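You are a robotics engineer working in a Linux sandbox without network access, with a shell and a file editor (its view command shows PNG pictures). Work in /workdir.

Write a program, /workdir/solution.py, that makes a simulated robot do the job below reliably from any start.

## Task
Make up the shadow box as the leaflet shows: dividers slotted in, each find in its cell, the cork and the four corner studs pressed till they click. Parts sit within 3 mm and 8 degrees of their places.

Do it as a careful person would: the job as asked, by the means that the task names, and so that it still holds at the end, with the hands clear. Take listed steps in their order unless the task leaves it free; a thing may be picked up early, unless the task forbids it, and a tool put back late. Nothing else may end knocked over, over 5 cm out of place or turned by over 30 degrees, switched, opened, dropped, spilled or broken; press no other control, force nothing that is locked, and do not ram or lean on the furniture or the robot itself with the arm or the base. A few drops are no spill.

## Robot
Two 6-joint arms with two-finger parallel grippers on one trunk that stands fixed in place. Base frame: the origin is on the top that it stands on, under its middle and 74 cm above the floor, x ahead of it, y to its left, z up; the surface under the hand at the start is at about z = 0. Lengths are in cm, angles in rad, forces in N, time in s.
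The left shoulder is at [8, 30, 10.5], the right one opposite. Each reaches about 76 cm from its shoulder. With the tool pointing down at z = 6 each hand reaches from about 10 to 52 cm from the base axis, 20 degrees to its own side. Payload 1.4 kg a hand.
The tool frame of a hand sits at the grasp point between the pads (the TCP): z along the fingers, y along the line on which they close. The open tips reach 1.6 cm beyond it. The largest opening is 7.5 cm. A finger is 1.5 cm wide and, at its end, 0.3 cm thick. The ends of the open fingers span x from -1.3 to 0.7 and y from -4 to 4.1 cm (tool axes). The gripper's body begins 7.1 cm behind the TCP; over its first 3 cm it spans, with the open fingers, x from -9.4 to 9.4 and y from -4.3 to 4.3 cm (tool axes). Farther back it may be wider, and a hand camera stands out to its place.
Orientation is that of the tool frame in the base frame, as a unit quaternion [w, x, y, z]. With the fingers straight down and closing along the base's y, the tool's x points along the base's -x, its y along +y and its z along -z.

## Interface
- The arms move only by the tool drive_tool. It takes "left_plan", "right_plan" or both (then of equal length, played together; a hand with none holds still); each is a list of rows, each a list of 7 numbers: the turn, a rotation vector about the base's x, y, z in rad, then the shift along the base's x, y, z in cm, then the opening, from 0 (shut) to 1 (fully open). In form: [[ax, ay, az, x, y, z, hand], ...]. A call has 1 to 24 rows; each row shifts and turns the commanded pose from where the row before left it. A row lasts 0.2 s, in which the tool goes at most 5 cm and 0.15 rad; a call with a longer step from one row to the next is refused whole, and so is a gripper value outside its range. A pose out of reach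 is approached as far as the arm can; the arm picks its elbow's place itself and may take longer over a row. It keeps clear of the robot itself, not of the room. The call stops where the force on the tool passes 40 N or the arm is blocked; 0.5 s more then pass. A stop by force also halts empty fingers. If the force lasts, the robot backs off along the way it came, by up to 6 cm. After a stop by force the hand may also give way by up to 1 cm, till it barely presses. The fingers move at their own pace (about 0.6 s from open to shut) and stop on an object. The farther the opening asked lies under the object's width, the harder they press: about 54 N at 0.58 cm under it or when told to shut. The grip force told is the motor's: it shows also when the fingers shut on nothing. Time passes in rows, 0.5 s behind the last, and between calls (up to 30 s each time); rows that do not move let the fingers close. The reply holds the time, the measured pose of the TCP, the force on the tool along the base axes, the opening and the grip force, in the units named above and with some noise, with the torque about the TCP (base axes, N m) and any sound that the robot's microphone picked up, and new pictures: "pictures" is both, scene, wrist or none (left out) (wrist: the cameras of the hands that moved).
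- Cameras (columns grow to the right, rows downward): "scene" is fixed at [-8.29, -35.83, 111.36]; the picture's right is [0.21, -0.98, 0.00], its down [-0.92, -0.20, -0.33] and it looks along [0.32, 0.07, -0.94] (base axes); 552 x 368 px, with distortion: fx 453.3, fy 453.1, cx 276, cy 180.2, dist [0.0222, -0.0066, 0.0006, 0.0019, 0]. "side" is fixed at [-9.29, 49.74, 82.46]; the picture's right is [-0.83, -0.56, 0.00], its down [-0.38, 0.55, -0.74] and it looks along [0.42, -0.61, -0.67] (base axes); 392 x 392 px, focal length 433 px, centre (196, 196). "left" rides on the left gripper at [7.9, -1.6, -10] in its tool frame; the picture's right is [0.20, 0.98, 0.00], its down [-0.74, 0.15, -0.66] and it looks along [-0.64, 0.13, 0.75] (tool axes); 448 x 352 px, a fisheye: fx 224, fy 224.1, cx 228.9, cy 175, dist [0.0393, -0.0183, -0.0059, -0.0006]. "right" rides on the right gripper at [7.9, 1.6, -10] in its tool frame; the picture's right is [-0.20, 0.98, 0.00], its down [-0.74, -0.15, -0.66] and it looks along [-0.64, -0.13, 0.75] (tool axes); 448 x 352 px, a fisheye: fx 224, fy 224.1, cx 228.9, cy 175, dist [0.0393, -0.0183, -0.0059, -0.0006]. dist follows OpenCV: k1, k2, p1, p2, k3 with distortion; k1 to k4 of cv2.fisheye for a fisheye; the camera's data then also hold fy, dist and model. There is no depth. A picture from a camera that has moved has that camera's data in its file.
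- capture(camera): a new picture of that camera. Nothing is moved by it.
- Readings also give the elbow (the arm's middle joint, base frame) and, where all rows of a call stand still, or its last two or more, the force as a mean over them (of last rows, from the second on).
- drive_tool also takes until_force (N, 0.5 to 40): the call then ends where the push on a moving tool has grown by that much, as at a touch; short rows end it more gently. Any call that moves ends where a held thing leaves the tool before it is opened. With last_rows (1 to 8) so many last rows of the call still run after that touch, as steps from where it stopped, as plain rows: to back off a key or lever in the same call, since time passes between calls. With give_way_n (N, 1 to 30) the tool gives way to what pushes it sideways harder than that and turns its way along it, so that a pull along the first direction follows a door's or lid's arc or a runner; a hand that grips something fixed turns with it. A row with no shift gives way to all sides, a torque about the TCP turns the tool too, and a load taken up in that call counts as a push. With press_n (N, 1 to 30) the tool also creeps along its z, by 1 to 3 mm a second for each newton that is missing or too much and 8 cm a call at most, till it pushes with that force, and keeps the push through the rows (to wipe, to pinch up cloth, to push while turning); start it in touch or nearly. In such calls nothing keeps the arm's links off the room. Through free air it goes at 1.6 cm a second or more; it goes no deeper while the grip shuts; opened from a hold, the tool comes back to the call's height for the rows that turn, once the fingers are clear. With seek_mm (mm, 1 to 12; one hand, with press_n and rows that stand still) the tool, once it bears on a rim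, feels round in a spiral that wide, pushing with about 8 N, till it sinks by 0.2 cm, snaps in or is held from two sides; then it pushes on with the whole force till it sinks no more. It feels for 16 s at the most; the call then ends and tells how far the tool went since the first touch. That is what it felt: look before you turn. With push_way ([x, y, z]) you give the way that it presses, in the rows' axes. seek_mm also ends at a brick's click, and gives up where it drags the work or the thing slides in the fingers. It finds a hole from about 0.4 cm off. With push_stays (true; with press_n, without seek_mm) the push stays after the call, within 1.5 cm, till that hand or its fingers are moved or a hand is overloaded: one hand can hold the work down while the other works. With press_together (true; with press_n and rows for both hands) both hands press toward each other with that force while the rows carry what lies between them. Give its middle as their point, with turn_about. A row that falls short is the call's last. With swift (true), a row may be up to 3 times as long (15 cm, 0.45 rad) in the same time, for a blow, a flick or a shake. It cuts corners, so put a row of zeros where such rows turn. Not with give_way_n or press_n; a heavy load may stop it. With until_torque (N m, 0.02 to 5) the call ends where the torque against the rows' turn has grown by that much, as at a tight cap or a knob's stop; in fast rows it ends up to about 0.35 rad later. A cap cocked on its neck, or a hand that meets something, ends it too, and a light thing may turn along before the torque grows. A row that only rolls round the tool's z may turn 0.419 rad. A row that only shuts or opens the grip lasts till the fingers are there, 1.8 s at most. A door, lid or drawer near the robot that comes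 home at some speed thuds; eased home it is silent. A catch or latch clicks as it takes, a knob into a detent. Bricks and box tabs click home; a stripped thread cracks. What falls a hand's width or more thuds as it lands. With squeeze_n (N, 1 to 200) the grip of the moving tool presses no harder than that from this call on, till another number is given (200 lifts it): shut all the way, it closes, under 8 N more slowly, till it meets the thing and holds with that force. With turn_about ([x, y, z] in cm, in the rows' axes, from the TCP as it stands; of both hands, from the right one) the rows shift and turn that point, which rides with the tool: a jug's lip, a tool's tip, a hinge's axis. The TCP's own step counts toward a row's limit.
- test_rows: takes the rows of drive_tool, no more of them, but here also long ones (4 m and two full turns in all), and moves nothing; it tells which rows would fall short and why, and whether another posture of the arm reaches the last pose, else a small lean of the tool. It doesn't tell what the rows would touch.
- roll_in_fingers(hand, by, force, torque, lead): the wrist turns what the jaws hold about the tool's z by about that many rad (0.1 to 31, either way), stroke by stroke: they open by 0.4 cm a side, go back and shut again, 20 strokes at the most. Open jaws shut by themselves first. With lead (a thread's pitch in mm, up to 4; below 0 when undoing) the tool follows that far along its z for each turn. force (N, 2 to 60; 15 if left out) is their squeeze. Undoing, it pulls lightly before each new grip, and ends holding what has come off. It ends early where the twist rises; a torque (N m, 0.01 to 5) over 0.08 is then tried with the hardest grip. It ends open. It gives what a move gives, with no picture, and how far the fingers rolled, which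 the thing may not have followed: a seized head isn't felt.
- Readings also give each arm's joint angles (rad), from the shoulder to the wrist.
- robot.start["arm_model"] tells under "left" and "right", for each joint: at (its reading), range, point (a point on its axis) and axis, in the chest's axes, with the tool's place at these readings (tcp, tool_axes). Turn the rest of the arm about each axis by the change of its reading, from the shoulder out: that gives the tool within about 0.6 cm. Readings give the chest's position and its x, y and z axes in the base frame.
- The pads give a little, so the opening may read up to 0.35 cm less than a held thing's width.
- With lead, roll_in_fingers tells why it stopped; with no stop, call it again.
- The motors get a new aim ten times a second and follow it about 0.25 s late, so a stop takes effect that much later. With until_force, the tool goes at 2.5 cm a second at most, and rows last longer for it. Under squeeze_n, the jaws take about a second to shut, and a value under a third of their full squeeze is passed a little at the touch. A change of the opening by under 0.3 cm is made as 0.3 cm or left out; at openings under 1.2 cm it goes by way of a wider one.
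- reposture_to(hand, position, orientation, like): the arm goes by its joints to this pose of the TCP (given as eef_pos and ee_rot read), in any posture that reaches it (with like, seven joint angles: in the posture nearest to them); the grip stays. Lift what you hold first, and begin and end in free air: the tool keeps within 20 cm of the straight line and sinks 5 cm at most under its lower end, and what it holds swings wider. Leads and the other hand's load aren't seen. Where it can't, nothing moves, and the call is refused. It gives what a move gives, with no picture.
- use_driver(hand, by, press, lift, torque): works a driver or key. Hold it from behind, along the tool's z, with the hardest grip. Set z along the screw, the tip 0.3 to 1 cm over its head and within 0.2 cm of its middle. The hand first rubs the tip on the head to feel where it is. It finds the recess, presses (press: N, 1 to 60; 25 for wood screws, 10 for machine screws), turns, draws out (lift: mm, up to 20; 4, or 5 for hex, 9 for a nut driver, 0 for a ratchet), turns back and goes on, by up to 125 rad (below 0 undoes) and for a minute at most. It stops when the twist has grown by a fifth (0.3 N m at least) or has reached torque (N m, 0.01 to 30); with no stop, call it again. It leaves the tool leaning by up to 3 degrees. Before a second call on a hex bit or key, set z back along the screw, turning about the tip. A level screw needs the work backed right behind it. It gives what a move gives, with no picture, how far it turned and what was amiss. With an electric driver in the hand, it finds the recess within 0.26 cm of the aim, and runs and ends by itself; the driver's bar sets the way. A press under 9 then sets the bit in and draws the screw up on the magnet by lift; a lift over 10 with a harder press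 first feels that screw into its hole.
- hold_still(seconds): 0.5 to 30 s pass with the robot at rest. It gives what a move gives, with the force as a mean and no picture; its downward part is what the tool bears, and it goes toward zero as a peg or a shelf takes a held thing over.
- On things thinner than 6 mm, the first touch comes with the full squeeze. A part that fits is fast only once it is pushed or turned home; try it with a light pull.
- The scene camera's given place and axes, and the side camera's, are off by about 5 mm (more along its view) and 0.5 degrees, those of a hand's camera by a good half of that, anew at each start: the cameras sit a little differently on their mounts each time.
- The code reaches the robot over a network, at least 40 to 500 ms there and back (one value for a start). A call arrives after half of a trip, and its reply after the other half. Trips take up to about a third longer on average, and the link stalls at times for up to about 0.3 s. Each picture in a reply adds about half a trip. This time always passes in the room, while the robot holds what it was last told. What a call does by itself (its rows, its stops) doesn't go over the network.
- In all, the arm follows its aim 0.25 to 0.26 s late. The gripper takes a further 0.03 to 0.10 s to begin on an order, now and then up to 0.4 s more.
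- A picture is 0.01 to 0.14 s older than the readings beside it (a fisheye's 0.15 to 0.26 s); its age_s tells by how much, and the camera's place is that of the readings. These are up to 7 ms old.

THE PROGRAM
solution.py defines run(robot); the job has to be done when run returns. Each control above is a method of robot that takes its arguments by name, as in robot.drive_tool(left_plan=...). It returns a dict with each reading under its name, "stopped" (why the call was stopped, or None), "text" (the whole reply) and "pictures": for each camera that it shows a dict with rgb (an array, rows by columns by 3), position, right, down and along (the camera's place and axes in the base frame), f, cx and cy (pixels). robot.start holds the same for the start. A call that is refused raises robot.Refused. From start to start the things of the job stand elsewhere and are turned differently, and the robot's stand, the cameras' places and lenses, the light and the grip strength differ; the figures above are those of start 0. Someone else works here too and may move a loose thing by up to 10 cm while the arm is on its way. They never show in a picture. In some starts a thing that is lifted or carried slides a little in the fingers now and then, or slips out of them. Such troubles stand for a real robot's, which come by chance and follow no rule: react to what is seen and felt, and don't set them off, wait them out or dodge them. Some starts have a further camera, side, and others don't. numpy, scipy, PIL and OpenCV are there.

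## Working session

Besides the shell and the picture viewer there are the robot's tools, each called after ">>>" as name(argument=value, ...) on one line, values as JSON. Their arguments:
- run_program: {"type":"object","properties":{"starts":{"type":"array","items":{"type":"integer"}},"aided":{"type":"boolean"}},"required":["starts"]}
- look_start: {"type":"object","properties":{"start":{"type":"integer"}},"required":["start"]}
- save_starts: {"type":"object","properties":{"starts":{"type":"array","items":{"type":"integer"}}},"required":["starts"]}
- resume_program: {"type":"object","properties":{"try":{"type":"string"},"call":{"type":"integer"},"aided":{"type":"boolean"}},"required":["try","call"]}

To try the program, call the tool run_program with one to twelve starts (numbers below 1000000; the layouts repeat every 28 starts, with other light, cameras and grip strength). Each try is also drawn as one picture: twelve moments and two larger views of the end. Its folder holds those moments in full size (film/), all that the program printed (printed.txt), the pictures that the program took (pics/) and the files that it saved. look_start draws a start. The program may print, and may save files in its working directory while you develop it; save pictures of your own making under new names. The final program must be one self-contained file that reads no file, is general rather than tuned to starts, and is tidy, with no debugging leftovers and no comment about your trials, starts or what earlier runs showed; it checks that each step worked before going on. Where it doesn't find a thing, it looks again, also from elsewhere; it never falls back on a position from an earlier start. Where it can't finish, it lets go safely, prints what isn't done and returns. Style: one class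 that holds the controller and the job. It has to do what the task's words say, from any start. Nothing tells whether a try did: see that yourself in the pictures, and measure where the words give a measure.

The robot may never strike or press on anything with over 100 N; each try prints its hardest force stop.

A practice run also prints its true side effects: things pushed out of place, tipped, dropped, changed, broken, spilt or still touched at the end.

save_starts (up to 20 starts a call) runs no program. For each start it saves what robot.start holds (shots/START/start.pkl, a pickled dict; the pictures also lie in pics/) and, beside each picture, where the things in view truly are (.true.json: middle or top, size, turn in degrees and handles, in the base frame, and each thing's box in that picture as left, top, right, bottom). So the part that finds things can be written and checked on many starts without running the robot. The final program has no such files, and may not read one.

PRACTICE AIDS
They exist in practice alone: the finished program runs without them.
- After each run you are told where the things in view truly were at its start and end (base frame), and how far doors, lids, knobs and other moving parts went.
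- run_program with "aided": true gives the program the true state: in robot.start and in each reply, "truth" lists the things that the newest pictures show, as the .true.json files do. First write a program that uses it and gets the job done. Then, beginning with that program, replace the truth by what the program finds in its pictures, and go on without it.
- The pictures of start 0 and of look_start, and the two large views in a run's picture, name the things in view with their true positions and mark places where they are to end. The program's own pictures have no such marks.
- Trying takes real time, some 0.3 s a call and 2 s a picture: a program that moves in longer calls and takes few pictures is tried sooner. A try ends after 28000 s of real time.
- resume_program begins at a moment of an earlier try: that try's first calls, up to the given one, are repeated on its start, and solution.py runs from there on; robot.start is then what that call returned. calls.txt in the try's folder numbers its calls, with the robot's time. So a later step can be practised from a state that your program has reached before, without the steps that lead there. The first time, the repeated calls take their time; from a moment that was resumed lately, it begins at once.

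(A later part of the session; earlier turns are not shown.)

```bash
cd /workdir; cat src/m_job.py
```

```text
# ------------------------------------------------------------------------------------ the controller

# The calibration state: per arm ten joint errors and the camera's [shift, turn] on its mount; then the box.
ERRORS = {"left": slice(0, 10), "right": slice(16, 26)}
MOUNT = {"left": slice(10, 16), "right": slice(26, 32)}
BOX_STATE = slice(32, 36)  # x, y, yaw, z
STATE_SPREAD = np.array(([0.03] * 6 + [0.015] * 4 + [0.2, 0.2, 0.45] + [0.005] * 3) * 2 + [1.5, 1.5, 0.06, 0.05])
ARM_NOISE = np.array([0.05] * 3 + [0.003] * 3)  # what the arm's model leaves unexplained, at the tool
CLEAR_HEIGHT = 5.2  # above everything that lies on the table
PARKED_HEIGHT = 40  # the least height of a parked tool
CARRY_HEIGHT = 5.9  # of a carried part's bottom
LEANS = np.array([0, 10, -10, 20, -20, 30, -30, 38, 45]) * DEG
TAPS = [(0, 0), (0, 0), (0.07, 0), (-0.07, 0), (0, 0.07), (0, -0.07), (0.14, 0), (-0.14, 0), (0.09, 0.09), (-0.09, -0.09),
        (0.09, -0.09), (-0.09, 0.09)]  # where to try a seat, along the fingers' width and across it
GLIMPSED, FOUND = 0.3, 0.5  # the least ratings of a part seen from afar and from near by


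def cheapest(plans):
    return min(filter(None, plans), key=lambda plan: plan.cost, default=None)


class ShadowBoxJob:
    """Controls the two arms and does the job."""

    def __init__(self, robot):
        self.robot, self.reply = robot, robot.start
        self.aim = {hand: self.reading(hand) for hand in HANDS}
        self.grip = {hand: min(FULL_OPENING, self.reply[hand + "_opening"]) for hand in HANDS}
        self.state, self.covariance = np.zeros(len(STATE_SPREAD)), np.diag(STATE_SPREAD ** 2)
        self.lag = {hand: np.zeros(6) for hand in HANDS}  # how far the joints come to rest short of their aim
        self.held = None  # the part in the fingers, its hand and its pose in the tool's axes
        self.lenses = {hand: lens_of(self.reply["pictures"][hand]) for hand in HANDS}
        self.views = []  # the latest pictures of all the table
        self.parts = [Record(kind=kind, pose=None, seat=None) for kind in KINDS for _ in kind.goals]
        self.unreachable = []  # (hand, joint angles) that the robot would not take
        self.mirages = []  # (kind, spot) where a part seemed to be and wasn't
        self.leaflet = self.table = self.rack = None

    # ---- where things are

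    def reading(self, hand):
        return pose_from_reading(self.reply[hand + "_eef_pos"], self.reply[hand + "_ee_rot"])

    def angles(self, hand):
        """The joint angles by the motors, worked out from the finer reading of the tool's pose."""
        q = joints_for(hand, self.reading(hand))
        return np.delete(self.reply[hand + "_joint angles"], 2) if q is None else q

    def links(self, hand, q=None, state=None):
        q, state = self.angles(hand) if q is None else q, self.state if state is None else state
        return forward(hand, q + joint_errors(state[ERRORS[hand]], q))

    def tool(self, hand, q=None, state=None):
        """The true pose of the tool."""
        return self.links(hand, q, state)[3]

    def mount(self, hand, state=None):
        """The camera's pose in the tool's axes."""
        return nudged(CAMERA[hand], (self.state if state is None else state)[MOUNT[hand]])

    def camera(self, hand, q=None, state=None):
        return self.tool(hand, q, state) @ self.mount(hand, state)

    def box(self, state=None):
        return flat_pose(*(self.state if state is None else state)[BOX_STATE])

    def angles_for(self, hand, T):
        """The motor angles that truly bring the tool to this pose, or None."""
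        q = joints_for(hand, T)
        if q is None:
            return None
        errors = self.state[ERRORS[hand]]
        return q - joint_errors(errors, q - joint_errors(errors, q))

    def place_of(self, part):
        """Where a part stands, loose or in the box; None while it is held or not found."""
        return part.pose if part.seat is None else self.box() @ part.seat

    def in_box(self, where):
        return (abs(offset(self.box(), where)[:2]) < (BOX_LENGTH, BOX_WIDTH)).all()

    def obstacles(self, but=None):
        """The models and poses of what lies on the table."""
        found = [(BOX, self.box()), (RACK, self.rack)] + [(part.kind.solid, self.place_of(part)) for part in self.parts if part is not but]
        return [(solid, where) for solid, where in found if where is not None]

    def gap_to_things(self, points, but=None):
        """Each point's distance from the nearest thing on the table, up to a few cm."""
        gaps = np.full(len(points), 6.0)
        for solid, where in self.obstacles(but):
            local = apply(inverse(where), points)
            if norm(local, axis=1).min() < solid.reach + 6:
                gaps = np.minimum(gaps, distance_to(solid, local))
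        return gaps

    def clearance(self, hand, q, other_q=None, loaded=True):
        """The arm's least distance from the leaflet, the table's edge, the rest of the robot and things below."""
        links = self.links(hand, q)
        arm = link_spheres(links)
        spheres = np.vstack([arm, finger_spheres(links)])
        low = arm[arm[:, 2] - arm[:, 3] < CLEAR_HEIGHT]
        gaps = [body_gaps(links) + 2 * (np.arange(len(BODY_GUARD)) >= len(FIXED_SPHERES))]
        if loaded and self.held and self.held.hand == hand:
            load = apply(links[3] @ self.held.pose, np.c_[np.linspace(-1, 1, 7) * self.held.part.kind.radius, np.zeros((7, 2))])
            spheres = np.vstack([spheres, np.c_[load + (0, 0, 1), np.ones(7)]])
            low = np.vstack([low, np.c_[load, np.full(7, 0.6)][load[:, 2] < CLEAR_HEIGHT]])
            gaps.append(sphere_gaps(spheres[-7:], FIXED_SPHERES))
        centres, radii = spheres[:, :3], spheres[:, 3]
        gaps += [leaflet_gap(apply(inverse(self.leaflet), centres)) - radii - 1,
                 (self.table[:, 2] - centres[:, :2] @ self.table[:, :2].T).min(1) - radii,
                 sphere_gaps(spheres, link_spheres(self.links(OTHER[hand], other_q))) - 1]
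        if len(low):
            gaps.append(np.minimum(low[:, 2], self.gap_to_things(low[:, :3])) - low[:, 3])
        return min(gap.min() for gap in gaps)

    # ---- moving

    def rows_through(self, hand, poses, step=4.9, turn_step=0.148):
        """The rows that lead from the hand's aim through these poses of its readings."""
        rows, last = [], self.aim[hand]
        for T in poses:
            turn, shift = turn_of(T @ inverse(last)), T[:3, 3] - last[:3, 3]
            count = int(max(norm(turn) / turn_step, norm(shift) / step)) + 1
            rows += [[*(turn / count).tolist(), *(shift / count).tolist(), self.grip[hand] / FULL_OPENING]] * count
            last = T
        return rows

    def drive(self, hand, poses=(), grip=None, still=0, step=4.9, picture=False, **options):
        """Command the tool through these poses of its readings, at most step a row. Tells whether all rows ran."""
        self.grip[hand] = self.grip[hand] if grip is None else float(np.clip(grip, 0, FULL_OPENING))
        rows = self.rows_through(hand, poses, step)
        rows += [[0.0] * 6 + [self.grip[hand] / FULL_OPENING]] * max(still, not rows)
        while rows:
            batch, rows = rows[:24], rows[24:]
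            shown = {"pictures": "wrist"} if picture and not rows else {}
            self.reply = self.robot.drive_tool(**{hand + "_plan": batch}, **shown, **options)
            if self.reply["stopped"] or "out of reach" in self.reply["text"]:
                self.aim[hand] = self.reading(hand)
                return False
        self.aim[hand] = poses[-1] if len(poses) else self.aim[hand]
        return True

    def in_reach(self, hand, path):
        """Whether the robot would take the arm through these joint angles."""
        some = [path[i] for i in np.unique(np.linspace(0, len(path) - 1, 24).round().astype(int))]
        rows = self.rows_through(hand, [forward(hand, q)[3] for q in some], np.inf, np.inf)
        return "fall short" not in self.robot.test_rows(**{hand + "_plan": rows})["text"]

    def leg(self, hand, start, goal):
        """Joint angles, one set a row, that lead from start to goal with the tool's height changing evenly."""
        ends = [forward(hand, q)[3] for q in (start, goal)]
        probes = [forward(hand, start + (goal - start) * share)[3] for share in np.linspace(0, 1, 7)]
        steps = np.array([offset(a, b) for a, b in zip(probes, probes[1:])])
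        count = int(6 * max(norm(steps[:, :3], axis=1).max() / 4, norm(steps[:, 3:], axis=1).max() / 0.14)) + 1
        shares = np.clip((np.arange(count + 1) + 0.5) / count, 0, 1)
        path = []
        for share in shares[:-1]:
            q = start + (goal - start) * share
            T = forward(hand, q)[3]
            dip = ends[0][2, 3] + (ends[1][2, 3] - ends[0][2, 3]) * share - T[2, 3]
            lifted = joints_for(hand, raised(T, dip)) if dip > 0 and T[2, 3] < 16 else q
            path.append(lifted if joint_margin(lifted) > 0.01 else q)
        return path + [goal]

    def route(self, hand, start, goal, onward):
        """A clear path between two sets of joint angles, drawn in toward the shoulder where need be, or None."""
        def drawn_in(q, roll):
            return np.array([q[0], -0.12, 1.85, 1.41, np.pi / 2, roll])

        needed = min(0.0, self.clearance(hand, start), self.clearance(hand, goal)) - 0.3
        middle = (start + goal) / 2
        for stops in ([], [drawn_in(middle, middle[5])], [drawn_in(start, start[5])], [drawn_in(goal, goal[5])],
                      [drawn_in(start, start[5]), drawn_in(goal, goal[5])],
                      [np.r_[start[0], 0.1, 1.6, 1.2, np.pi / 2, start[5]], np.r_[goal[0], 0.1, 1.6, 1.2, np.pi / 2, goal[5]]]):
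            corners = [start, *stops, goal]
            path = [q for a, b in zip(corners, corners[1:]) for q in self.leg(hand, a, b)]
            if all(self.clearance(hand, q) > needed for q in path) and self.in_reach(hand, [*path, *onward]):
                return path
        return None

    def travel(self, hand, goal, onward=(), **options):
        """Take the arm through free air to these joint angles, if it can go on to those onward. Tells whether it got there."""
        path = self.route(hand, self.angles(hand), goal, onward)
        return path is not None and self.drive(hand, [forward(hand, q)[3] for q in path], **options)

    def park(self, hand):
        """Fold the arm up out of the other's way."""
        if self.reading(hand)[2, 3] > PARKED_HEIGHT:
            return True
        return any(self.clearance(hand, q) > 0 and self.travel(hand, q)
                   for q in (PARKED + [azimuth, 0, 0, 0, 0, 0] for azimuth in (-0.3, 0, 0.4, -0.8)))

    def glide(self, hand, T, push=0.0, **options):
        """Move straight to a true pose of the tool, allowing for the joints' lag, and aim beyond it to push down there."""
        q = self.angles_for(hand, T)
        if q is None:
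            return False
        _, slope = linearised(lambda angles: apply(self.tool(hand, angles), (0, 0, TIP))[2:], q)
        return self.drive(hand, [forward(hand, q + self.lag[hand] - push * slope[0] / JOINT_STIFFNESS)[3]], **options)

    def settle(self, hand, T, tolerance, lever=0.0, run_up=0.8):
        """Bring the tool to a true pose within tolerance, also at lever from it.

        The joints' friction leaves them short by an amount that depends on their way, so each try comes down
        on the pose in the same way, with every joint moving, and corrects the aim by what the last one missed.
        """
        goal, above = self.angles_for(hand, T), self.angles_for(hand, raised(T, run_up))
        if goal is None or above is None:
            return False
        way = np.where(above - goal < -0.003, -1, 1) * np.maximum(abs(above - goal), 0.014)
        for attempt in range(5):
            aim = goal + self.lag[hand]
            if not self.drive(hand, [forward(hand, aim + way * share)[3] for share in (1, 1, 0.45, 0)], still=2):
                return False
            self.lag[hand] = np.clip(self.lag[hand] + (goal - self.angles(hand)) * (0.7 if attempt > 1 else 1), -0.04, 0.04)
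            here = self.tool(hand)
            if norm([*(here[:3, 3] - T[:3, 3]) * (1, 1, 0.6), lever * turn_of(here @ inverse(T))[2]]) < tolerance * (1 + attempt / 4):
                break
        return True

    # ---- looking

    def view_of(self, name, picture):
        """A picture with what is needed to measure in it."""
        hand = name if name in HANDS else None
        view = Record(hand=hand, image=picture["rgb"].astype(np.float32), lens=lens_of(picture), gripper=None)
        view.tones = colours(view.image)
        if hand:
            view.q = self.angles(hand)
            view.camera = self.camera(hand)
            view.gripper = inverse(self.mount(hand)), self.reply[hand + "_opening"]
        else:
            view.camera = pose_from_axes(picture["position"], [picture[axis] for axis in ("right", "down", "along")])
        arms = [link_spheres(self.links(side))[~HAND_SPHERES | (side != hand)] for side in HANDS]
        view.clear = clear_pixels(view.lens, view.camera, np.vstack([FIXED_SPHERES, *arms]), view.gripper)
        return view

    def look(self, name):
        """A new picture, or the one that came with the last move."""
        pictures = self.reply.get("pictures") or {}
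        picture = pictures.pop(name, None) or self.robot.capture(camera=name)["pictures"][name]
        return self.view_of(name, picture)

    def look_from(self, hand, q, grip=None, onward=()):
        return self.look(hand) if self.travel(hand, q, onward, grip=grip, still=2, picture=True) else None

    def viewpoints(self, hand, heights):
        """Joint angles all round the arm from which its camera looks down on the table."""
        found = []
        side = -1 if hand == "left" else 1
        for azimuth in np.arange(-90, 106, 15) * DEG * side:
            for radius in (22, 29, 36, 42):
                place = SHOULDER[hand][:2] + radius * np.array([np.cos(azimuth), np.sin(azimuth)])
                for yaw, lean in ((0, 0), (-50, -10), (50, -10), (-95, -20), (95, -20)):
                    options = (self.angles_for(hand, tool_pose((*place, z), azimuth + yaw * DEG, lean * DEG)) for z in heights)
                    q = next((q for q in options if joint_margin(q) > 0.07), None)
                    if q is not None and self.clearance(hand, q) > 2 and guard_gap(hand, q) > 1:
                        found.append(q)
        return found

    def shows(self, camera, view, points):
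        """How well a camera at this pose, masked like the view, shows each point: 0 (not) to 1 (near, from above)."""
        local = apply(inverse(camera), points)
        distance = norm(local, axis=1)
        visible = sample(view.clear, project(view.lens, local)[None])[0] > 200
        return visible * np.clip((camera[2, 3] / distance - 0.5) * 4, 0, 1) * np.clip((55 - distance) / 15, 0, 1)

    def blank_view(self, hand, opening=FULL_OPENING):
        """The lens of a hand's camera and what the gripper leaves of its picture."""
        lens = self.lenses[hand]
        return Record(lens=lens, clear=clear_pixels(lens, np.eye(4), np.empty((0, 4)), (inverse(self.mount(hand)), opening)))

    def sweep(self, centre=None):
        """Picture all the table that the arms reach, or the part of it round a place. Returns the views."""
        spots = GRID[::3, ::3].reshape(-1, 2)
        spots = np.c_[spots, np.zeros(len(spots))]
        nearest = np.min([norm(spots[:, :2] - SHOULDER[hand][:2], axis=1) for hand in HANDS], 0)
        behind = apply(inverse(self.leaflet), spots)
        spots = spots[(nearest > 8) & (nearest < 64) & (spots[:, 0] > -4) & (behind[:, 0] < np.where(abs(behind[:, 1]) < 21, 0, 14))
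                      & ((self.table[:, 2] - spots[:, :2] @ self.table[:, :2].T).min(1) > 5)]
        if centre is not None:
            spots = spots[norm(spots[:, :2] - centre[:2, 3], axis=1) < 14]
        options = []
        for hand in HANDS:
            blank = self.blank_view(hand)
            options += [(hand, q, self.shows(self.camera(hand, q), blank, spots)) for q in self.viewpoints(hand, (14.5, 13, 11))]
        wanted, chosen = np.ones(len(spots)), []
        while options and len(chosen) < 14:
            best = max(options, key=lambda option: option[2] @ wanted)
            if best[2] @ wanted < min(10, len(spots) / 20):
                break
            chosen.append(best)
            wanted *= 1 - 0.9 * best[2]
        lower_first = sorted(HANDS, key=lambda hand: self.reading(hand)[2, 3] > PARKED_HEIGHT)
        return [view for hand in lower_first for view in self.tour(hand, [q for side, q, _ in chosen if side == hand])]

    def tour(self, hand, stops):
        """Pictures from each of these joint angles, the nearest first."""
        views, stops = [], list(stops)
        if stops:
            self.park(OTHER[hand])
        while stops:
            stops.sort(key=lambda q: norm(q - self.angles(hand)))
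            views.append(self.look_from(hand, stops.pop(0), FULL_OPENING))
        return [view for view in views if view]

    # ---- calibration

    def learn(self, clues):
        self.state, self.covariance = estimate(self.state, self.covariance, clues, self.state)

    def finger_clue(self, hand):
        """Where the camera sits on its mount, from the open fingers, which stand still in its pictures."""
        views = [view for view in self.views if view.hand == hand and view.gripper[1] > FULL_OPENING - 0.1]
        image = np.median([view.image for view in views], 0)
        steady = Record(image=image, lens=views[0].lens, clear=np.full(image.shape[:2], 255, np.uint8))
        found = fit(steady, OPEN_FINGERS, inverse(CAMERA[hand]), [0.3] * 3 + [0.005] * 3, (8, 6, 4, 3, 2, 1.5))
        trust = found.information * (found.share > 0.6)
        return lambda state: offset(found.pose, inverse(self.mount(hand, state))), trust

    def fit_box(self, view, others=(), flipped=False):
        """Fit the box in a hand's picture. The result also holds the clue that this gives on the state."""
        def expected(state):
            return inverse(self.camera(view.hand, view.q, state)) @ self.box(state)

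        guess = expected(self.state)
        _, J = linearised(lambda state: offset(guess, expected(state)), self.state)
        from_tool = inverse(self.tool(view.hand, view.q)) @ self.box()
        _, K = linearised(lambda step: offset(from_tool, nudged(np.eye(4), step) @ from_tool), np.zeros(6))
        noise = K @ np.diag(ARM_NOISE ** 2) @ K.T
        spread = J @ self.covariance @ J.T + noise
        doubt = np.sqrt(np.trace(spread[:3, :3]) + 100 * np.trace(spread[3:, 3:]))
        guess = guess @ flat_pose(0, 0, np.pi * flipped)
        starts = [guess] if doubt < 0.5 else scan(view, BOX, guess, min(11, 2 * doubt), np.arange(-10, 11, 2.5) * DEG, 0.4)[:1 + round(doubt)]
        fits = [fit(view, BOX, guess, spread * 4, (8, 6, 5, 4, 3, 2, 1.5), start, others) for start in starts or [guess]]
        found = max(fits, key=lambda each: each.count * each.share)
        trust = np.linalg.inv(np.linalg.inv(found.information + 1e-3 * np.eye(6)) * 4 + noise)
        found.clue = lambda state: offset(found.pose, expected(state)), trust
        found.good = found.share > 0.55 and found.count > 70
        return found

    def box_views(self, hand, count):
        """Joint angles, unlike each other, from which the hand's camera sees much of the box."""
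        points = apply(self.box(), CELL_POINTS)
        blank = self.blank_view(hand)
        options = [(self.shows(camera, blank, points).mean() * min(1.0, 26 / norm(camera[:3, 3] - points.mean(0))), q)
                   for q in self.viewpoints(hand, (9, 7.5)) for camera in [self.camera(hand, q)]]
        chosen = []
        while options and len(chosen) < count:
            chosen.append(max(options, key=lambda o: o[0] * min([1.5] + [norm(o[1] - q) for q in chosen]) ** 0.5)[1])
        return chosen

    def calibrate(self, close):
        """Work out each arm's errors and the box's pose from pictures of the fingers and of the box, close ones first.

        Tells whether the box stood still from the first close view to the last and both hands saw it well.
        """
        box = find_box(close)
        mean, covariance = np.r_[np.zeros(BOX_STATE.start), box[:2, 3], yaw_of(box), 0], np.diag(STATE_SPREAD ** 2)
        fingers = [self.finger_clue(hand) for hand in HANDS]
        self.state, self.covariance = estimate(mean, covariance, fingers, mean)
        if sum(self.fit_box(view, flipped=True).count - self.fit_box(view).count for view in self.best_of_box(close)[:4]) > 0:
            mean[BOX_STATE][2] += np.pi
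            self.state[BOX_STATE][2] += np.pi
        clues = {}
        for view in self.best_of_box(close) * 2 + self.best_of_box([view for view in self.views if view.hand]):
            found = None if id(view) in clues else self.fit_box(view)
            if found and found.good and (any(view is each for each in close) or surprise(found.clue, self.state) < 150):
                clues[id(view)] = found.clue
                self.state, self.covariance = estimate(mean, covariance, fingers + list(clues.values()), self.state)
        for view in self.views:
            if view.hand:
                view.camera = self.camera(view.hand, view.q)
        agreeing = [id(view) in clues and surprise(clues[id(view)], self.state) < 60 for view in close]
        return agreeing[0] and agreeing[-1] and {view.hand for view, good in zip(close, agreeing) if good} == set(HANDS)

    def best_of_box(self, views):
        """The views that show a fair part of the box, the best first."""
        points = apply(self.box(), CELL_POINTS)
        rated = [(self.shows(view.camera, view, points).mean(), view) for view in views]
        return [view for share, view in sorted(rated, key=lambda pair: -pair[0]) if share > 0.2]

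    def map_room(self):
        self.leaflet = find_leaflet(self.views)
        self.table = table_edge(self.views)

    def survey(self):
        """Find the leaflet, the table, the box and the parts, and calibrate both arms."""
        self.views = [self.look(name) for name in list(self.reply["pictures"])]
        self.map_room()
        box = find_box(self.views)
        self.state[BOX_STATE] = *box[:2, 3], yaw_of(box), 0
        self.views += self.sweep()
        box = find_box(self.views)
        self.state[BOX_STATE] = *box[:2, 3], yaw_of(box), 0
        for _ in range(3):
            right, left = (self.box_views(hand, 4) for hand in ("right", "left"))
            close = self.tour("right", right[:1]) + self.tour("right", right[1:]) + self.tour("left", left) + self.tour("right", right[:1])
            self.views += close
            if self.calibrate(close):
                break
        self.map_room()
        self.views = [view for view in self.views if view.hand]
        self.rack = find_rack(self.views, self.open_table(GRID, 4))
        self.take_stock(self.views)
```

```bash
cd /workdir; cat src/n_find.py src/o_plan.py src/p_pick.py
```

```text
    # ---- finding the parts

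    def open_table(self, spots, margin):
        """Which spots (x, y) lie on the table, at least margin from its edge, the box, the leaflet and the robot."""
        points = np.c_[spots.reshape(-1, 2), np.zeros(spots.size // 2)]
        in_box = abs(apply(inverse(self.box()), points)[:, :2]) - (BOX_LENGTH, BOX_WIDTH)
        gaps = [norm(np.maximum(in_box, 0), axis=1) + np.minimum(in_box.max(1), 0), leaflet_gap(apply(inverse(self.leaflet), points)),
                *[distance - points[:, :2] @ (x, y) for x, y, distance in self.table],
                *[norm(points[:, :2] - foot, axis=1) - 5.5 for foot in ((0, 0), (6, 30), (6, -30))]]
        return (np.min(gaps, 0) > margin).reshape(spots.shape[:-1])

    def ground(self, kind, where):
        """The height of what a part stands on there: the rack's plate or the table."""
        on_rack = distance_to(RACK, apply(inverse(self.rack) @ levelled(where, 0.25), kind.face * (1, 1, 0)))
        return PLATE * (kind.racked and np.mean(on_rack < 0) > 0.25)

    def others_in(self, view, but=None):
        """The models that may hide something in a view, with their poses in the camera's axes."""
        return [(solid, inverse(view.camera) @ where) for solid, where in self.obstacles(but) if solid is not RACK]

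    def measure(self, part, view, where, reach, turn, height_spread=0.15):
        """Fit a part that stands within reach of a pose, turned by up to turn. The rating goes from 0 to 1."""
        kind, expected = part.kind, inverse(view.camera) @ where
        others = [(solid, T) for solid, T in self.others_in(view, part)
                  if 1 < norm(T[:3, 3] - expected[:3, 3]) < solid.reach + kind.radius + 6]
        turn = min(turn, kind.period / 2)
        turns = np.linspace(-turn, turn, 2 * round(turn * kind.radius / 0.2) + 1)
        spread = [0.5, 0.5, height_spread, 0.008, 0.008, 0.1 if kind.period else 1e-4]
        starts = scan(view, kind.solid, expected, reach, turns if len(turns) > 1 else [0], 0.15, others)[:3]
        if kind.racked and norm(expected[:3, 3]) < 23:
            starts += [start @ pose((x, 0, 0)) for start in starts[:1] for x in np.linspace(-0.75, 0.75, 10)]
        fits = [fit(view, kind.solid, start, spread, (2.5, 2, 2, 1.5), others=others) for start in starts]
        for found in fits:
            found.rating = found.share * looks_like(kind, view, found.pose)
            if not kind.racked and not self.in_box(where):
                found.rating *= stands_on_table(kind, view, found.pose, others)
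            found.place = view.camera @ found.pose
        return max(fits, key=lambda found: found.rating, default=Record(rating=0.0, place=where))

    def sights_of(self, kind, where, views):
        """The views that show a part at this pose, the best first."""
        points = apply(where, np.c_[kind.around[::7], kind.around[::7, 0] * 0 + kind.height / 2])
        rated = [(self.shows(view.camera, view, points).mean() ** 2 / norm(view.camera[:3, 3] - where[:3, 3]), view) for view in views]
        return [view for merit, view in sorted(rated, key=lambda pair: -pair[0]) if merit > 0.003]

    def rate_candidate(self, part, where, views):
        """The rating and the pose of a part near this pose, by the views that show it best."""
        kind = part.kind
        where = levelled(where, self.ground(kind, where))
        found = [self.measure(part, view, where, 1.2 + kind.radius / 8, np.pi if kind.radius < 3 else 0.05)
                 for view in self.sights_of(kind, where, views)[:3]]
        if not found:
            return 0.0, where
        best = max(found, key=lambda each: each.rating)
        agreeing = sum(each.rating for each in found if norm(each.place[:2, 3] - best.place[:2, 3]) < 1)
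        return (best.rating + agreeing / len(found)) / 2 * (1.6 if kind.solid.drawn else 1), levelled(best.place, where[2, 3])

    def assign(self, parts, rated):
        """Put the parts at the best of the rated poses that are free. Returns the least of their ratings."""
        ratings = []
        for part in parts:
            part.pose = None
        for rating, where in sorted(rated, key=lambda pair: -pair[0]):
            body = apply(where, parts[0].kind.face * (1, 1, 0.5))
            if len(ratings) < len(parts) and rating > GLIMPSED and np.mean(self.gap_to_things(body) < 0.2) < 0.15:
                parts[len(ratings)].pose = where
                ratings.append(rating)
        return ratings[-1] if len(ratings) == len(parts) else 0.0

    def search(self, parts, views, centre=None):
        """Look for these parts of one kind in the views, round a place or all over. Returns the least rating."""
        kind = parts[0].kind
        if centre is None:
            grid = np.stack(np.meshgrid(np.arange(-12, 76, 0.3), np.arange(-86, 86, 0.3), indexing="ij"), -1)
        else:
            steps = np.arange(-13 - kind.radius, 13 + kind.radius, 0.3)
            grid = np.stack(np.meshgrid(steps, steps, indexing="ij"), -1) + centre[:2, 3]
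        allowed = self.open_table(grid, 0)
        for wrong_kind, spot in self.mirages:
            allowed &= (wrong_kind is not kind) | (norm(grid - spot, axis=2) > 1.5)
        tried, rated, least = [], [], 0.0
        for some in [views] + [views[i::4] for i in range(4) if len(views) > max(i, 1)]:
            for where in find_candidates(kind, some, grid, allowed, 2 * len(parts) + 3):
                if all(norm(where[:2, 3] - other[:2, 3]) > 1 for other in tried):
                    tried.append(where)
                    self.assign(parts, [])
                    rated.append(self.rate_candidate(parts[0], where, views))
                    least = self.assign(parts, rated)
                    if least > 0.72 and len(tried) > 2 * len(parts) - 1:
                        return least
            if least > 0.62:
                break
        return least

    def take_stock(self, views):
        """Find every loose part whose place isn't known."""
        for kind in sorted(KINDS, key=lambda each: -each.radius):
            wanted = [part for part in self.parts if part.kind is kind and self.place_of(part) is None]
            if wanted:
                self.search(wanted, views)

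    # ---- planning

    def stance(self, hand, part, where, hold):
        """The best way for the hand to stand at a part at this pose, spun as the part allows, or None."""
        kind, in_box, options = part.kind, self.in_box(where), []
        blank = self.blank_view(hand, kind.width) if in_box else None
        for spin in kind.spins:
            T = where @ spin @ hold
            ends = [self.angles_for(hand, raised(T, lift)) for lift in (-0.3, CARRY_HEIGHT - where[2, 3] + 0.3)]
            margin = min(joint_margin(q) for q in ends)
            if margin > 0.04 and all(side != hand or norm(q - ends[0]) > 0.3 for side, q in self.unreachable):
                cost = 0.06 / margin + 0.15 * ends[0][5] ** 2 + 0.5 * (ends[0][4] - np.pi / 2) ** 2
                cost += max(0.0, 1.5 - min(guard_gap(hand, q) for q in ends)) ** 2
                if in_box:
                    cost += 0.3 / (0.03 + self.shows(T @ self.mount(hand), blank, apply(self.box(), CELL_POINTS)).mean())
                options.append((cost, spin, T, ends))
        best = None
        for cost, spin, T, ends in sorted(options, key=lambda option: option[0]):
            if best and cost > best.cost:
                break
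            room = min(self.clearance(hand, q, PARKED, loaded=False) for q in ends)
            if room < 0.2:
                continue
            for spare, price in ((2.0, 0), (1.3, 0.2), (0.8, 0.6)):
                gap = self.gap_to_things(apply(T, finger_cloud(kind.width + spare)), part).min()
                total = cost + price + max(0.0, 1.5 - room) + 3 * max(0.0, 0.45 - gap)
                if gap > (0.05 if in_box else 0.2) and (best is None or total < best.cost):
                    best = Record(cost=total, spin=spin, opening=kind.width + spare)
        return best

    def plans_between(self, part, source, targets, hands=HANDS):
        """The best plan that takes a part from the source pose to one of the target poses with one hand, or None."""
        best = None
        for lean in LEANS:
            price = 4 * lean ** 2
            for hand in hands:
                for hold in (hold_pose(part.kind, each, lean) for each in part.kind.holds):
                    if best and best.cost < price + 1.5:
                        return best
                    pick = self.stance(hand, part, source, hold)
                    for index, target in enumerate(targets if pick else []):
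                        put = self.stance(hand, part, target, hold)
                        if put and (best is None or price + pick.cost + put.cost < best.cost):
                            best = Record(cost=price + pick.cost + put.cost, part=part, hand=hand, opening=pick.opening,
                                          grip=pick.spin @ hold, index=index, target=target, seat=None)
        return best

    def free_seats(self, kind):
        return [seat for seat in kind.goals if not any(part.seat is seat for part in self.parts)]

    def direct_plan(self, part, source):
        seats = self.free_seats(part.kind)
        plan = self.plans_between(part, source, [self.box() @ seat for seat in seats])
        if plan:
            plan.seat = seats[plan.index]
        return plan

    def free_spots(self, part):
        """Spots (x, y) on the table with room for the part and the fingers."""
        spots = GRID[::2, ::2].reshape(-1, 2)
        spots = spots[self.open_table(spots, part.kind.radius + 2.5)]
        return spots[self.gap_to_things(np.c_[spots, np.full(len(spots), 0.25)], part) > min(5.9, part.kind.radius + 2.5)]

    def relay_plan(self, part):
        """A plan that sets a part down on the table where it can be taken on to its seat, or None."""
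        kind, seat, spots = part.kind, self.box() @ self.free_seats(part.kind)[0], self.free_spots(part)
        options, plans = [], []
        for first in HANDS:
            for second in HANDS:
                ends = ((first, part.pose), (second, seat))
                reaches = [norm(where[:2, 3] - SHOULDER[hand][:2]) for hand, where in ends]
                strain = sum((np.maximum(reach - 42, 0) / 4) ** 2 + (norm(spots - SHOULDER[hand][:2], axis=1) - np.clip(reach, 28, 40)) ** 2 / 30
                             for (hand, _), reach in zip(ends, reaches))
                options += [(strain[i], first, spots[i]) for i in np.argsort(strain)[:12] if max(reaches) < 68]
        for _, hand, spot in sorted(options, key=lambda option: option[0]):
            for yaw in np.arange(0, kind.period, np.pi / 4) if kind.period > 1 else [0]:
                where = flat_pose(*spot, yaw)
                plan = self.plans_between(part, part.pose, [where], [hand])
                onward = plan and self.direct_plan(part, where)
                if onward:
                    plan.cost += onward.cost + 1
                    plans.append(plan)
            if len(plans) > 8 or any(plan.cost < 7 for plan in plans):
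                break
        return cheapest(plans)

    def plan_for(self, parts):
        """The best next move for one of these parts of one kind."""
        plan = cheapest(self.direct_plan(part, part.pose) for part in parts)
        return plan if plan and plan.cost < 7 else cheapest([plan, *map(self.relay_plan, parts)])

    # ---- picking up

    def hover(self, hand, T, height, grip=None):
        """Go to a height above a pose of the tool and take a picture; None where the arm doesn't get there."""
        self.park(OTHER[hand])
        high, low = self.angles_for(hand, raised(T, height)), self.angles_for(hand, T)
        view = None if high is None or low is None else self.look_from(hand, high, grip, [low])
        if view is None and low is not None and (self.held is None or self.holding()):
            self.unreachable.append((hand, low))
        return view

    def approach(self, parts):
        """Plan the next move for one of these parts and go above it. Returns the plan with a picture, or None."""
        for _ in range(15):
            plan = self.plan_for(parts)
            if plan is None:
                break
            plan.view = self.hover(plan.hand, plan.part.pose @ plan.grip, CARRY_HEIGHT - plan.part.pose[2, 3], plan.opening)
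            if plan.view:
                return plan
        return None

    def sight(self, part, view):
        """Check in a near view that a part and its neighbours stand where they were seen. Tells whether the part does."""
        seen = False
        for each in self.parts:
            if each.pose is not None and norm(each.pose[:2, 3] - part.pose[:2, 3]) < (7 if each.kind.radius < 3 else 0.1):
                found = self.measure(each, view, each.pose, 2.0, np.pi if each.kind.radius < 3 else 0.08)
                twins = [other.pose for other in self.parts if other.kind is each.kind and other is not each and other.pose is not None]
                if found.rating > FOUND and all(norm(twin[:2, 3] - found.place[:2, 3]) > 1 for twin in twins):
                    each.pose = levelled(found.place, found.place[2, 3] if each.kind.racked else each.pose[2, 3])
                    seen |= each is part
        return seen

    def feel_table(self, hand, T):
        """Let the open fingers down on the table, expected at tool pose T. Returns how much higher it lies, or None."""
        if not self.settle(hand, raised(T, 0.9), 0.3):
            return None
        for depth in (0.55, 1.0, 1.45):
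            if not self.glide(hand, raised(T, -depth), step=0.5, still=1, picture=True):
                return None
            height = self.tool(hand)[2, 3] - T[2, 3]
            if height + depth > 0.3:
                return height
        return None

    def rise(self, hand, height=CARRY_HEIGHT, **options):
        """Go straight up till the fingers and what they hold are at this height."""
        T = self.tool(hand)
        lowest = (T @ self.held.pose)[2, 3] if self.held else apply(T, TIP_CORNERS)[:, 2].min()
        while lowest < height and joint_margin(self.angles_for(hand, raised(T, height - lowest))) < 0.01:
            T = shifted(T, np.r_[SHOULDER[hand][:2] - T[:2, 3], 0] * 0.01)
            height -= 0.05
        return lowest >= height or self.glide(hand, raised(T, height - lowest), **{"step": 1.6, **options})

    def pick_up(self, plan):
        """From above the plan's part, take it in the fingers and lift it. Tells whether it is held."""
        hand, part, kind, planned = plan.hand, plan.part, plan.part.kind, plan.part.pose
        if not self.sight(part, plan.view):
            self.look_again(part, plan.view)
            return False
        where = part.pose = min((part.pose @ spin for spin in kind.spins), key=lambda T: abs(offset(planned, T)[5]))
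        if self.gap_to_things(apply(where @ plan.grip, finger_cloud(plan.opening)), part).min() < 0.1 - 0.1 * self.in_box(where) \
                or (abs(offset(planned, where)) > (1.5, 1.5, 1, 1, 1, 0.2)).any():
            return False
        by_touch = not kind.racked and not self.in_box(where)
        if by_touch:
            height = self.feel_table(hand, raised(where @ plan.grip, -kind.band[0]))
            arrived = height is not None and height < 0.55
            where = raised(where, height or 0)
        else:
            arrived = self.settle(hand, raised(where @ plan.grip, 0.3), 0.15)
        found = self.measure(part, self.look(hand), where, 0.6, 0.05, 0.02 if by_touch else 0.1) if arrived else None
        if found and found.rating > GLIMPSED:
            where = levelled(found.place, (where if by_touch else found.place)[2, 3])
            if self.settle(hand, where @ plan.grip, 0.12) and self.close_on(plan, where):
                part.pose = None
                return self.rise(hand, step=1.6 if by_touch else 0.9) and self.holding()
        self.drive(hand, grip=plan.opening)
        self.rise(hand)
        return False

    def close_on(self, plan, where):
        """Shut the fingers on a part at this pose. Tells whether they hold something of its width."""
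        hand, kind = plan.hand, plan.part.kind
        self.drive(hand, grip=0, still=2, squeeze_n=200 if kind.pressed or kind.racked else 25)
        ideal = inverse(plan.grip)
        shift = (inverse(self.tool(hand)) @ where)[:3, 3] - ideal[:3, 3]
        self.held = Record(part=plan.part, hand=hand, pose=shifted(ideal, shift * (1, 0, 1)), doubt=0.0)
        if not self.holding():
            self.held = None
        return self.held is not None

    def holding(self):
        width, opening = self.held.part.kind.width, self.reply[self.held.hand + "_opening"]
        return max(0.1, width - 0.55) < opening < width + 0.3

    def lose(self):
        """Give up the part in the fingers, which has slipped out, and look for it below them."""
        hand, part = self.held.hand, self.held.part
        part.pose, self.held = levelled(self.tool(hand) @ self.held.pose), None
        self.rise(hand)
        self.drive(hand, grip=FULL_OPENING, still=2, squeeze_n=200, picture=True)
        self.look_again(part, self.look(hand))

    def look_again(self, part, view):
        """Find a part that isn't where it was expected: in this view, then in new ones round that place."""
        expected = part.pose
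        if self.search([part], [view], expected) < FOUND and not self.search([part], [view, *self.sweep(expected)], expected):
            self.mirages.append((part.kind, expected[:2, 3]))
            self.search([part], self.views)

    def look_everywhere(self):
        """Picture the table anew and look for all parts whose place isn't known."""
        self.views = self.sweep() or self.views
        self.take_stock(self.views)
```

```bash
cd /workdir; cat src/q_put.py; cat tools/devjob.py tools/ed.py
```

```text
    # ---- putting in

    def fit_held(self, view):
        """Correct the held part's pose in the tool's axes by a picture. Tells whether the part shows in the fingers."""
        held, kind = self.held, self.held.part.kind
        eye = inverse(self.mount(held.hand))
        bare = Record(image=view.image, tones=view.tones, lens=view.lens, clear=np.full_like(view.clear, 255))
        fingers = [(fingers_model(kind.width - 0.1), eye)]
        tool = inverse(held.pose)
        pinch = flat_pose(*apply(tool, (0, 0, 1))[:2], np.arctan2(-tool[0, 1], tool[1, 1]), kind.band[1] - 0.4)

        def moved(step):
            return nudged(pinch, step) @ inverse(pinch)

        def best_fit(spread, steps):
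            _, J = linearised(lambda step: offset(np.eye(4), moved(step)), np.zeros(6))
            spread = J @ np.diag(np.array(spread) ** 2) @ J.T
            fits = [fit(bare, kind.solid, eye @ held.pose, spread, (2.5, 2, 1.5, 1.5), eye @ held.pose @ moved(step), fingers)
                    for step in steps]
            for found in fits:
                found.shift = norm((inverse(pinch) @ inverse(eye @ held.pose) @ found.pose @ pinch)[:3, 3])
                found.merit = found.share * looks_like(kind, bare, found.pose) - 0.1 * found.shift
            return max(fits, key=lambda each: each.merit)

        yaw = 0.01 if kind.racked or kind.period > 1 else 0.06 if kind.period else 1e-4
        found = best_fit([0.2, 0.03, 0.01, 0.006, 0.012, yaw], [(x, 0, 0, 0, 0, 0) for x in np.linspace(-0.5, 0.5, 9)])
        if found.shift > 0.22 or found.merit < 0.6:
            steps = [(x, 0, z, 0, pitch / max(1, kind.radius), 0)
                     for x in (-0.3, 0, 0.3) for z in (0.15, -0.1, -0.35, -0.6) for pitch in (-0.3, 0, 0.3)]
            slid = best_fit([0.2, 0.03, 0.4, 0.01, 0.15, yaw], steps)
            if slid.merit > found.merit + (0.1 if found.shift < 0.22 else -0.05):
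                found, held.doubt = slid, 0.3
        if found.merit > GLIMPSED:
            held.pose = inverse(eye) @ found.pose
        held.last = found
        return found.merit > GLIMPSED

    def sight_box(self, view):
        """The box's pose as this picture shows it, even if it was moved; None where it doesn't show."""
        def fitted(shift, turn):
            others = [(solid, T) for solid, T in self.others_in(view) if solid is not BOX and shift < 1]
            if self.held:
                others.append((self.held.part.kind.solid, inverse(self.mount(view.hand)) @ self.held.pose))
            self.covariance[BOX_STATE, BOX_STATE] += np.diag([shift, shift, turn, 0]) ** 2
            return self.fit_box(view, others)

        found = fitted(0.05, 0.003)
        if found.share < 0.68:
            covariance = self.covariance.copy()
            elsewhere = fitted(4, 0.1)
            if elsewhere.good and elsewhere.share > found.share + 0.08:
                self.learn([elsewhere.clue])
                view.camera = self.camera(view.hand, view.q)
                found = fitted(0.2, 0.02)
            else:
                self.covariance = covariance
        if not found.good:
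            return None
        self.learn([found.clue])
        view.camera = self.camera(view.hand, view.q)
        return view.camera @ found.pose

    def find_box_again(self, hand):
        """Look for the box from other places. Tells whether it was found."""
        for q in self.box_views(hand, 4):
            view = self.look_from(hand, q)
            if view and self.sight_box(view) is not None:
                return True
        return False

    def deliver(self, goal):
        """Carry the held part to its goal in the box, put it in and let go. Tells whether it is in."""
        held, hand = self.held, self.held.hand
        for _ in range(8):
            expected = self.box()
            stance = self.stance(hand, held.part, expected @ goal, inverse(held.pose)) if self.holding() else None
            if stance is None:
                return False
            seat = goal @ stance.spin
            view = self.hover(hand, expected @ seat @ inverse(held.pose), CARRY_HEIGHT - seat[2, 3])
            if view is None or not self.holding():
                continue
            box = self.sight_box(view)
            if box is None and not self.find_box_again(hand):
                return False
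            if box is not None and norm(offset(expected @ seat, self.box() @ seat)[:2]) < 1.5:
                self.fit_held(view)
                if self.insert(seat, box):
                    self.let_go(stance.opening)
                    held.part.seat = goal
                    return True
                self.ease(hand)
                self.rise(hand)
                if norm(offset(expected, self.box())[:2]) < 1.5:
                    return False
        return False

    def insert(self, seat, box):
        """Let the held part down into its seat, tapping round it where it doesn't go in. Tells whether it is in."""
        held, hand, kind = self.held, self.held.hand, self.held.part.kind
        depth, lever = kind.entry - seat[2, 3], kind.radius * kind.racked
        along = yaw_of(self.tool(hand))

        def tool_at(height, aside=(0, 0)):
            return shifted(box @ seat, apply(flat_pose(0, 0, along), (*aside, height))) @ inverse(held.pose)

        def height_now():
            return offset(box @ seat, self.tool(hand) @ held.pose)[2]

        def look_closely():
            nonlocal box
            view, before = self.look(hand), tool_at(0)
            box = self.sight_box(view)
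            return norm(offset(before, tool_at(0))[:3]) if box is not None and self.holding() and self.fit_held(view) else np.inf

        for _ in range(3):
            change = look_closely() if self.settle(hand, tool_at(depth + 0.45 + held.doubt), 0.3, lever) else np.inf
            if change > 1.5:
                return False
            if change < 0.3:
                break
        probes = [(0.18, 0.18)] * int(depth < 0.35)
        for aside in probes + TAPS:
            if not (self.settle(hand, tool_at(depth + 0.3 + held.doubt, aside), kind.play, lever)
                    and self.glide(hand, tool_at(max(depth - 0.75 - held.doubt, -0.45), aside), step=0.3, still=1)):
                return False
            if kind.pressed:
                if self.press(hand, tool_at(-0.2, aside)):
                    return True
            elif aside not in probes and height_now() < depth - min(0.4, depth / 2):
                for push in (0, 7):
                    if self.glide(hand, tool_at(-0.45, aside), push, step=0.5, still=1) and height_now() < 0.2 + held.doubt:
                        return True
            self.ease(hand)
            if look_closely() > 1.5:
                return False
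            self.bear_on(height_now() - depth)
        return False

    def bear_on(self, excess):
        """Correct the held part's pose along the camera's line of sight, as it touches what it seems to lie above by excess."""
        held = self.held
        if abs(excess) < 0.3 + 2 * held.doubt:
            sight = (inverse(held.pose) @ self.mount(held.hand))[:3, 3]
            held.pose, held.doubt = held.pose @ pose(-excess * sight / sight[2]), 0.0

    def press(self, hand, T):
        """Press toward a pose of the tool, harder and harder. Tells whether something clicked."""
        for push in (6, 12, 18, 24, 29):
            moved = self.glide(hand, T, push, step=0.6, still=1)
            if "snap" in self.reply["text"] or not moved:
                break
        return "snap" in self.reply["text"]

    def ease(self, hand):
        """Take back the push on the tool."""
        self.glide(hand, self.tool(hand), step=1.5)

    def let_go(self, opening):
        """Ease the push, open the fingers and leave upward. Returns where the part was left."""
        hand = self.held.hand
        self.ease(hand)
        where = self.tool(hand) @ self.held.pose
        self.drive(hand, grip=opening, still=1)
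        self.held = None
        self.rise(hand, step=1.0, still=1, picture=True)
        return where

    def set_down(self, target=None):
        """Set the held part down on the table, at the target or else at a free spot. Tells whether it stands there."""
        held, hand = self.held, self.held.hand
        spots, here = self.free_spots(held.part), self.tool(hand) @ held.pose
        strain = (norm(spots - SHOULDER[hand][:2], axis=1) - 33) ** 2 / 4 + norm(spots - here[:2, 3], axis=1)
        turns = np.arange(0, held.part.kind.period + 0.01, np.pi / 4)
        for where in [target] * (target is not None) + [flat_pose(*spots[i], yaw) for i in np.argsort(strain)[:40:2] for yaw in turns]:
            stance = self.stance(hand, held.part, where, inverse(held.pose))
            view = stance and self.hover(hand, where @ stance.spin @ inverse(held.pose), CARRY_HEIGHT)
            if not self.holding():
                return False
            if view:
                self.fit_held(view)
                height = self.feel_table(hand, where @ stance.spin @ inverse(held.pose))
                if height is not None and height < 0.55 + 2 * held.doubt:
                    held.part.pose = levelled(self.let_go(stance.opening))
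                    return True
                self.rise(hand)
        return False

    def check_seat(self, part, view):
        """Fit a part at its seat in a picture. The result tells how well it shows and how far it is off, or is None."""
        box = self.sight_box(view)
        if box is None:
            return None
        kind, expected = part.kind, inverse(view.camera) @ box @ part.seat
        spread = [0.2, 0.2, 0.05, 0.03, 0.03, 0.1 if kind.period else 1e-4]
        found = fit(view, kind.solid, expected, spread, (4, 3, 2, 1.5), others=self.others_in(view, part))
        found.rating, found.miss = found.share * looks_like(kind, view, found.pose), offset(expected, found.pose)
        return found

    def install(self, kind):
        """Put all parts of a kind in their seats. Tells whether they are."""
        for _ in range(4 + 3 * len(kind.goals)):
            parts = [part for part in self.parts if part.kind is kind and part.seat is None]
            if not parts:
                return True
            plan = self.approach([part for part in parts if part.pose is not None])
            if plan is None:
                for part in parts:
                    part.pose = None
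                self.unreachable.clear()
                self.look_everywhere()
            elif self.pick_up(plan):
                if plan.seat is None:
                    self.set_down(plan.target)
                elif self.deliver(plan.seat):
                    self.check_seat(plan.part, self.look(plan.hand))
            if self.held and self.holding():
                self.set_down()
            if self.held:
                self.lose()
        return all(part.seat is not None for part in self.parts if part.kind is kind)
# logging subclass for practice runs
from dev import *
def f(a,n=2): return '['+' '.join(f'%.{n}f'%x for x in np.ravel(a))+']'
class Dev(ShadowBoxJob):
    target=None
    def log(s,*a):
        with open('log.txt','a') as o: print(f"#{s.robot.n} t{s.reply['time']:.0f}",*a,file=o)
    def snap(s,name):
        d={k:v for k,v in s.__dict__.items() if k not in('robot','views','reply','lastbox')}
        d['parts']=[Record(**{**vars(p),'kind':Record(name=p.kind.name)}) for p in s.parts]
        if s.held: d['held']=Record(**{**vars(s.held),'part':[i for i,p in enumerate(s.parts) if p is s.held.part][0]})
        pickle.dump(d,open(f'snap_{s.robot.n}_{name}.pkl','wb'))
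    def drive(s,hand,poses=(),**k):
        ok=super().drive(hand,poses,**k)
        extra=[l for l in s.reply['text'].split('\n') if not l.startswith(('left_','right_','chest','time','left joints','right joints','stops so far'))]
        if not ok or extra: s.log('drive',ok,s.reply['stopped'],extra)
        return ok
    def miss(s,hand):
        if not(s.held and s.target is not None and s.seen is not None): return ''
        T=s.tool(hand); P=T@s.held.pose; G=s.seen@s.target; d=flat_pose(0,0,-yaw_of(T))[:3,:3]@(P[:3,3]-G[:3,3])
        return 'miss '+f(d)+' %.0f'%(offset(G,P)[5]*1e3)
    def settle(s,hand,T,tol,*a,**k):
        n=s.robot.n; ok=super().settle(hand,T,tol,*a,**k); h=s.tool(hand)
        s.log(' settle',ok,'n',s.robot.n-n,'err',f(h[:3,3]-T[:3,3]),s.miss(hand)); return ok
    def glide(s,hand,T,push=0,**k):
        ok=super().glide(hand,T,push,**k); s.log(' glide',sys._getframe(1).f_code.co_name,push or '','err',f(s.tool(hand)[:3,3]-T[:3,3]),'F',f(s.reply[hand+'_force'],0),s.miss(hand)); return ok
    def calibrate(s,close):
        ok=super().calibrate(close); s.log('calibrate',ok,len(close),f(s.state[BOX_STATE])); return ok
    def take_stock(s,views):
        super().take_stock(views); s.log('STOCK missing',[p.kind.name for p in s.parts if s.place_of(p) is None]); s.snap('stock')
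    def plan_for(s,parts):
        p=super().plan_for(parts); s.snap('plan')
        s.log('PLAN',*( (p.part.kind.name,p.hand,'lean %.0f'%(np.arcsin(norm(p.grip[:2,2]))/DEG),'cost %.1f'%p.cost,'from',f(p.part.pose[:2,3],0),'to',f(p.target[:2,3],0),'relay' if p.seat is None else '') if p else [None])); return p
    def measure(s,part,view,where,*a,**k):
        r=super().measure(part,view,where,*a,**k)
        if sys._getframe(1).f_code.co_name in('sight','pick_up'): s.log(' measure',part.kind.name,'%.2f'%r.rating,f(offset(where,r.place)[[0,1,2,5]]))
        return r
    def feel_table(s,hand,T):
        h=super().feel_table(hand,T); s.log(' table',h and round(h,2)); return h
    def close_on(s,plan,where):
        ok=super().close_on(plan,where); s.log(' close',ok,s.reply[plan.hand+'_opening'],s.reply[plan.hand+'_finger_force'],f(offset(inverse(plan.grip),s.held.pose)[:3]) if ok else ''); s.snap('close'); return ok
    def fit_held(s,view):
        b=s.held.pose; ok=super().fit_held(view); r=s.held.last; s.log(' held merit %.2f n %d'%(r.merit,r.count),f(s.held.pose[:3,3]-b[:3,3]),f(offset(b,s.held.pose)[3:]*1e3,0),'SLID' if s.held.doubt else '',s.miss(view.hand))
        s.pic(view,'held',[(s.held.part.kind.solid,r.pose,())]); return ok
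    def bear_on(s,e):
        super().bear_on(e); s.log(' BLOCKED excess %.2f'%e,s.miss(s.held.hand))
    def fit_box(s,view,others=(),**k):
        r=super().fit_box(view,others,**k)
        if sys._getframe(1).f_code.co_name=='fitted':
            o=offset(s.box(),s.camera(view.hand,view.q)@r.pose); s.log(' box share %.2f n %d'%(r.share,r.count),f(o[:3]),f(o[3:]*1e3,0)); s.lastbox=(BOX,r.pose,others)
        return r
    def sight_box(s,view):
        s.seen=super().sight_box(view); return s.seen
    def pic(s,view,name,items):
        with open('fits.pkl','ab') as o: pickle.dump((s.robot.n,name,view.hand,view.gripper,items+[getattr(s,'lastbox',None)]),o)
    def check_seat(s,part,view):
        c=super().check_seat(part,view)
        s.log('SEATED',part.kind.name,*(('rating %.2f share %.2f n %d'%(c.rating,c.share,c.count),f(c.miss[:3]),f(c.miss[3:]*1e3,0)) if c else ()))
        if c: s.pic(view,'seated',[(part.kind.solid,c.pose,())])
        return c
    def insert(s,seat,box):
        s.target=seat; ok=super().insert(seat,box); s.log('insert',ok,s.miss(s.held.hand)); s.target=None; return ok
    def pick_up(s,plan):
        ok=super().pick_up(plan); s.log('pick',ok); return ok
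for _n in 'lose look_again look_everywhere set_down find_box_again deliver'.split():
    def _w(s,*a,_n=_n,**k):
        if _n!='deliver': s.log(_n.upper())
        r=getattr(ShadowBoxJob,_n)(s,*a,**k)
        if _n!='deliver' or not r: s.log(' ',_n,'->',r)
        return r
    setattr(Dev,_n,_w)
def sub(p,a,b,count=1):
    p='/workdir/'+p; s=open(p).read(); assert a in s,(p,a); open(p,'w').write(s.replace(a,b,count))
def between(p,a,b,new):
    p='/workdir/'+p; s=open(p).read(); i=s.index(a); j=s.index(b,i) if b else len(s); open(p,'w').write(s[:i]+new+s[j:])
```

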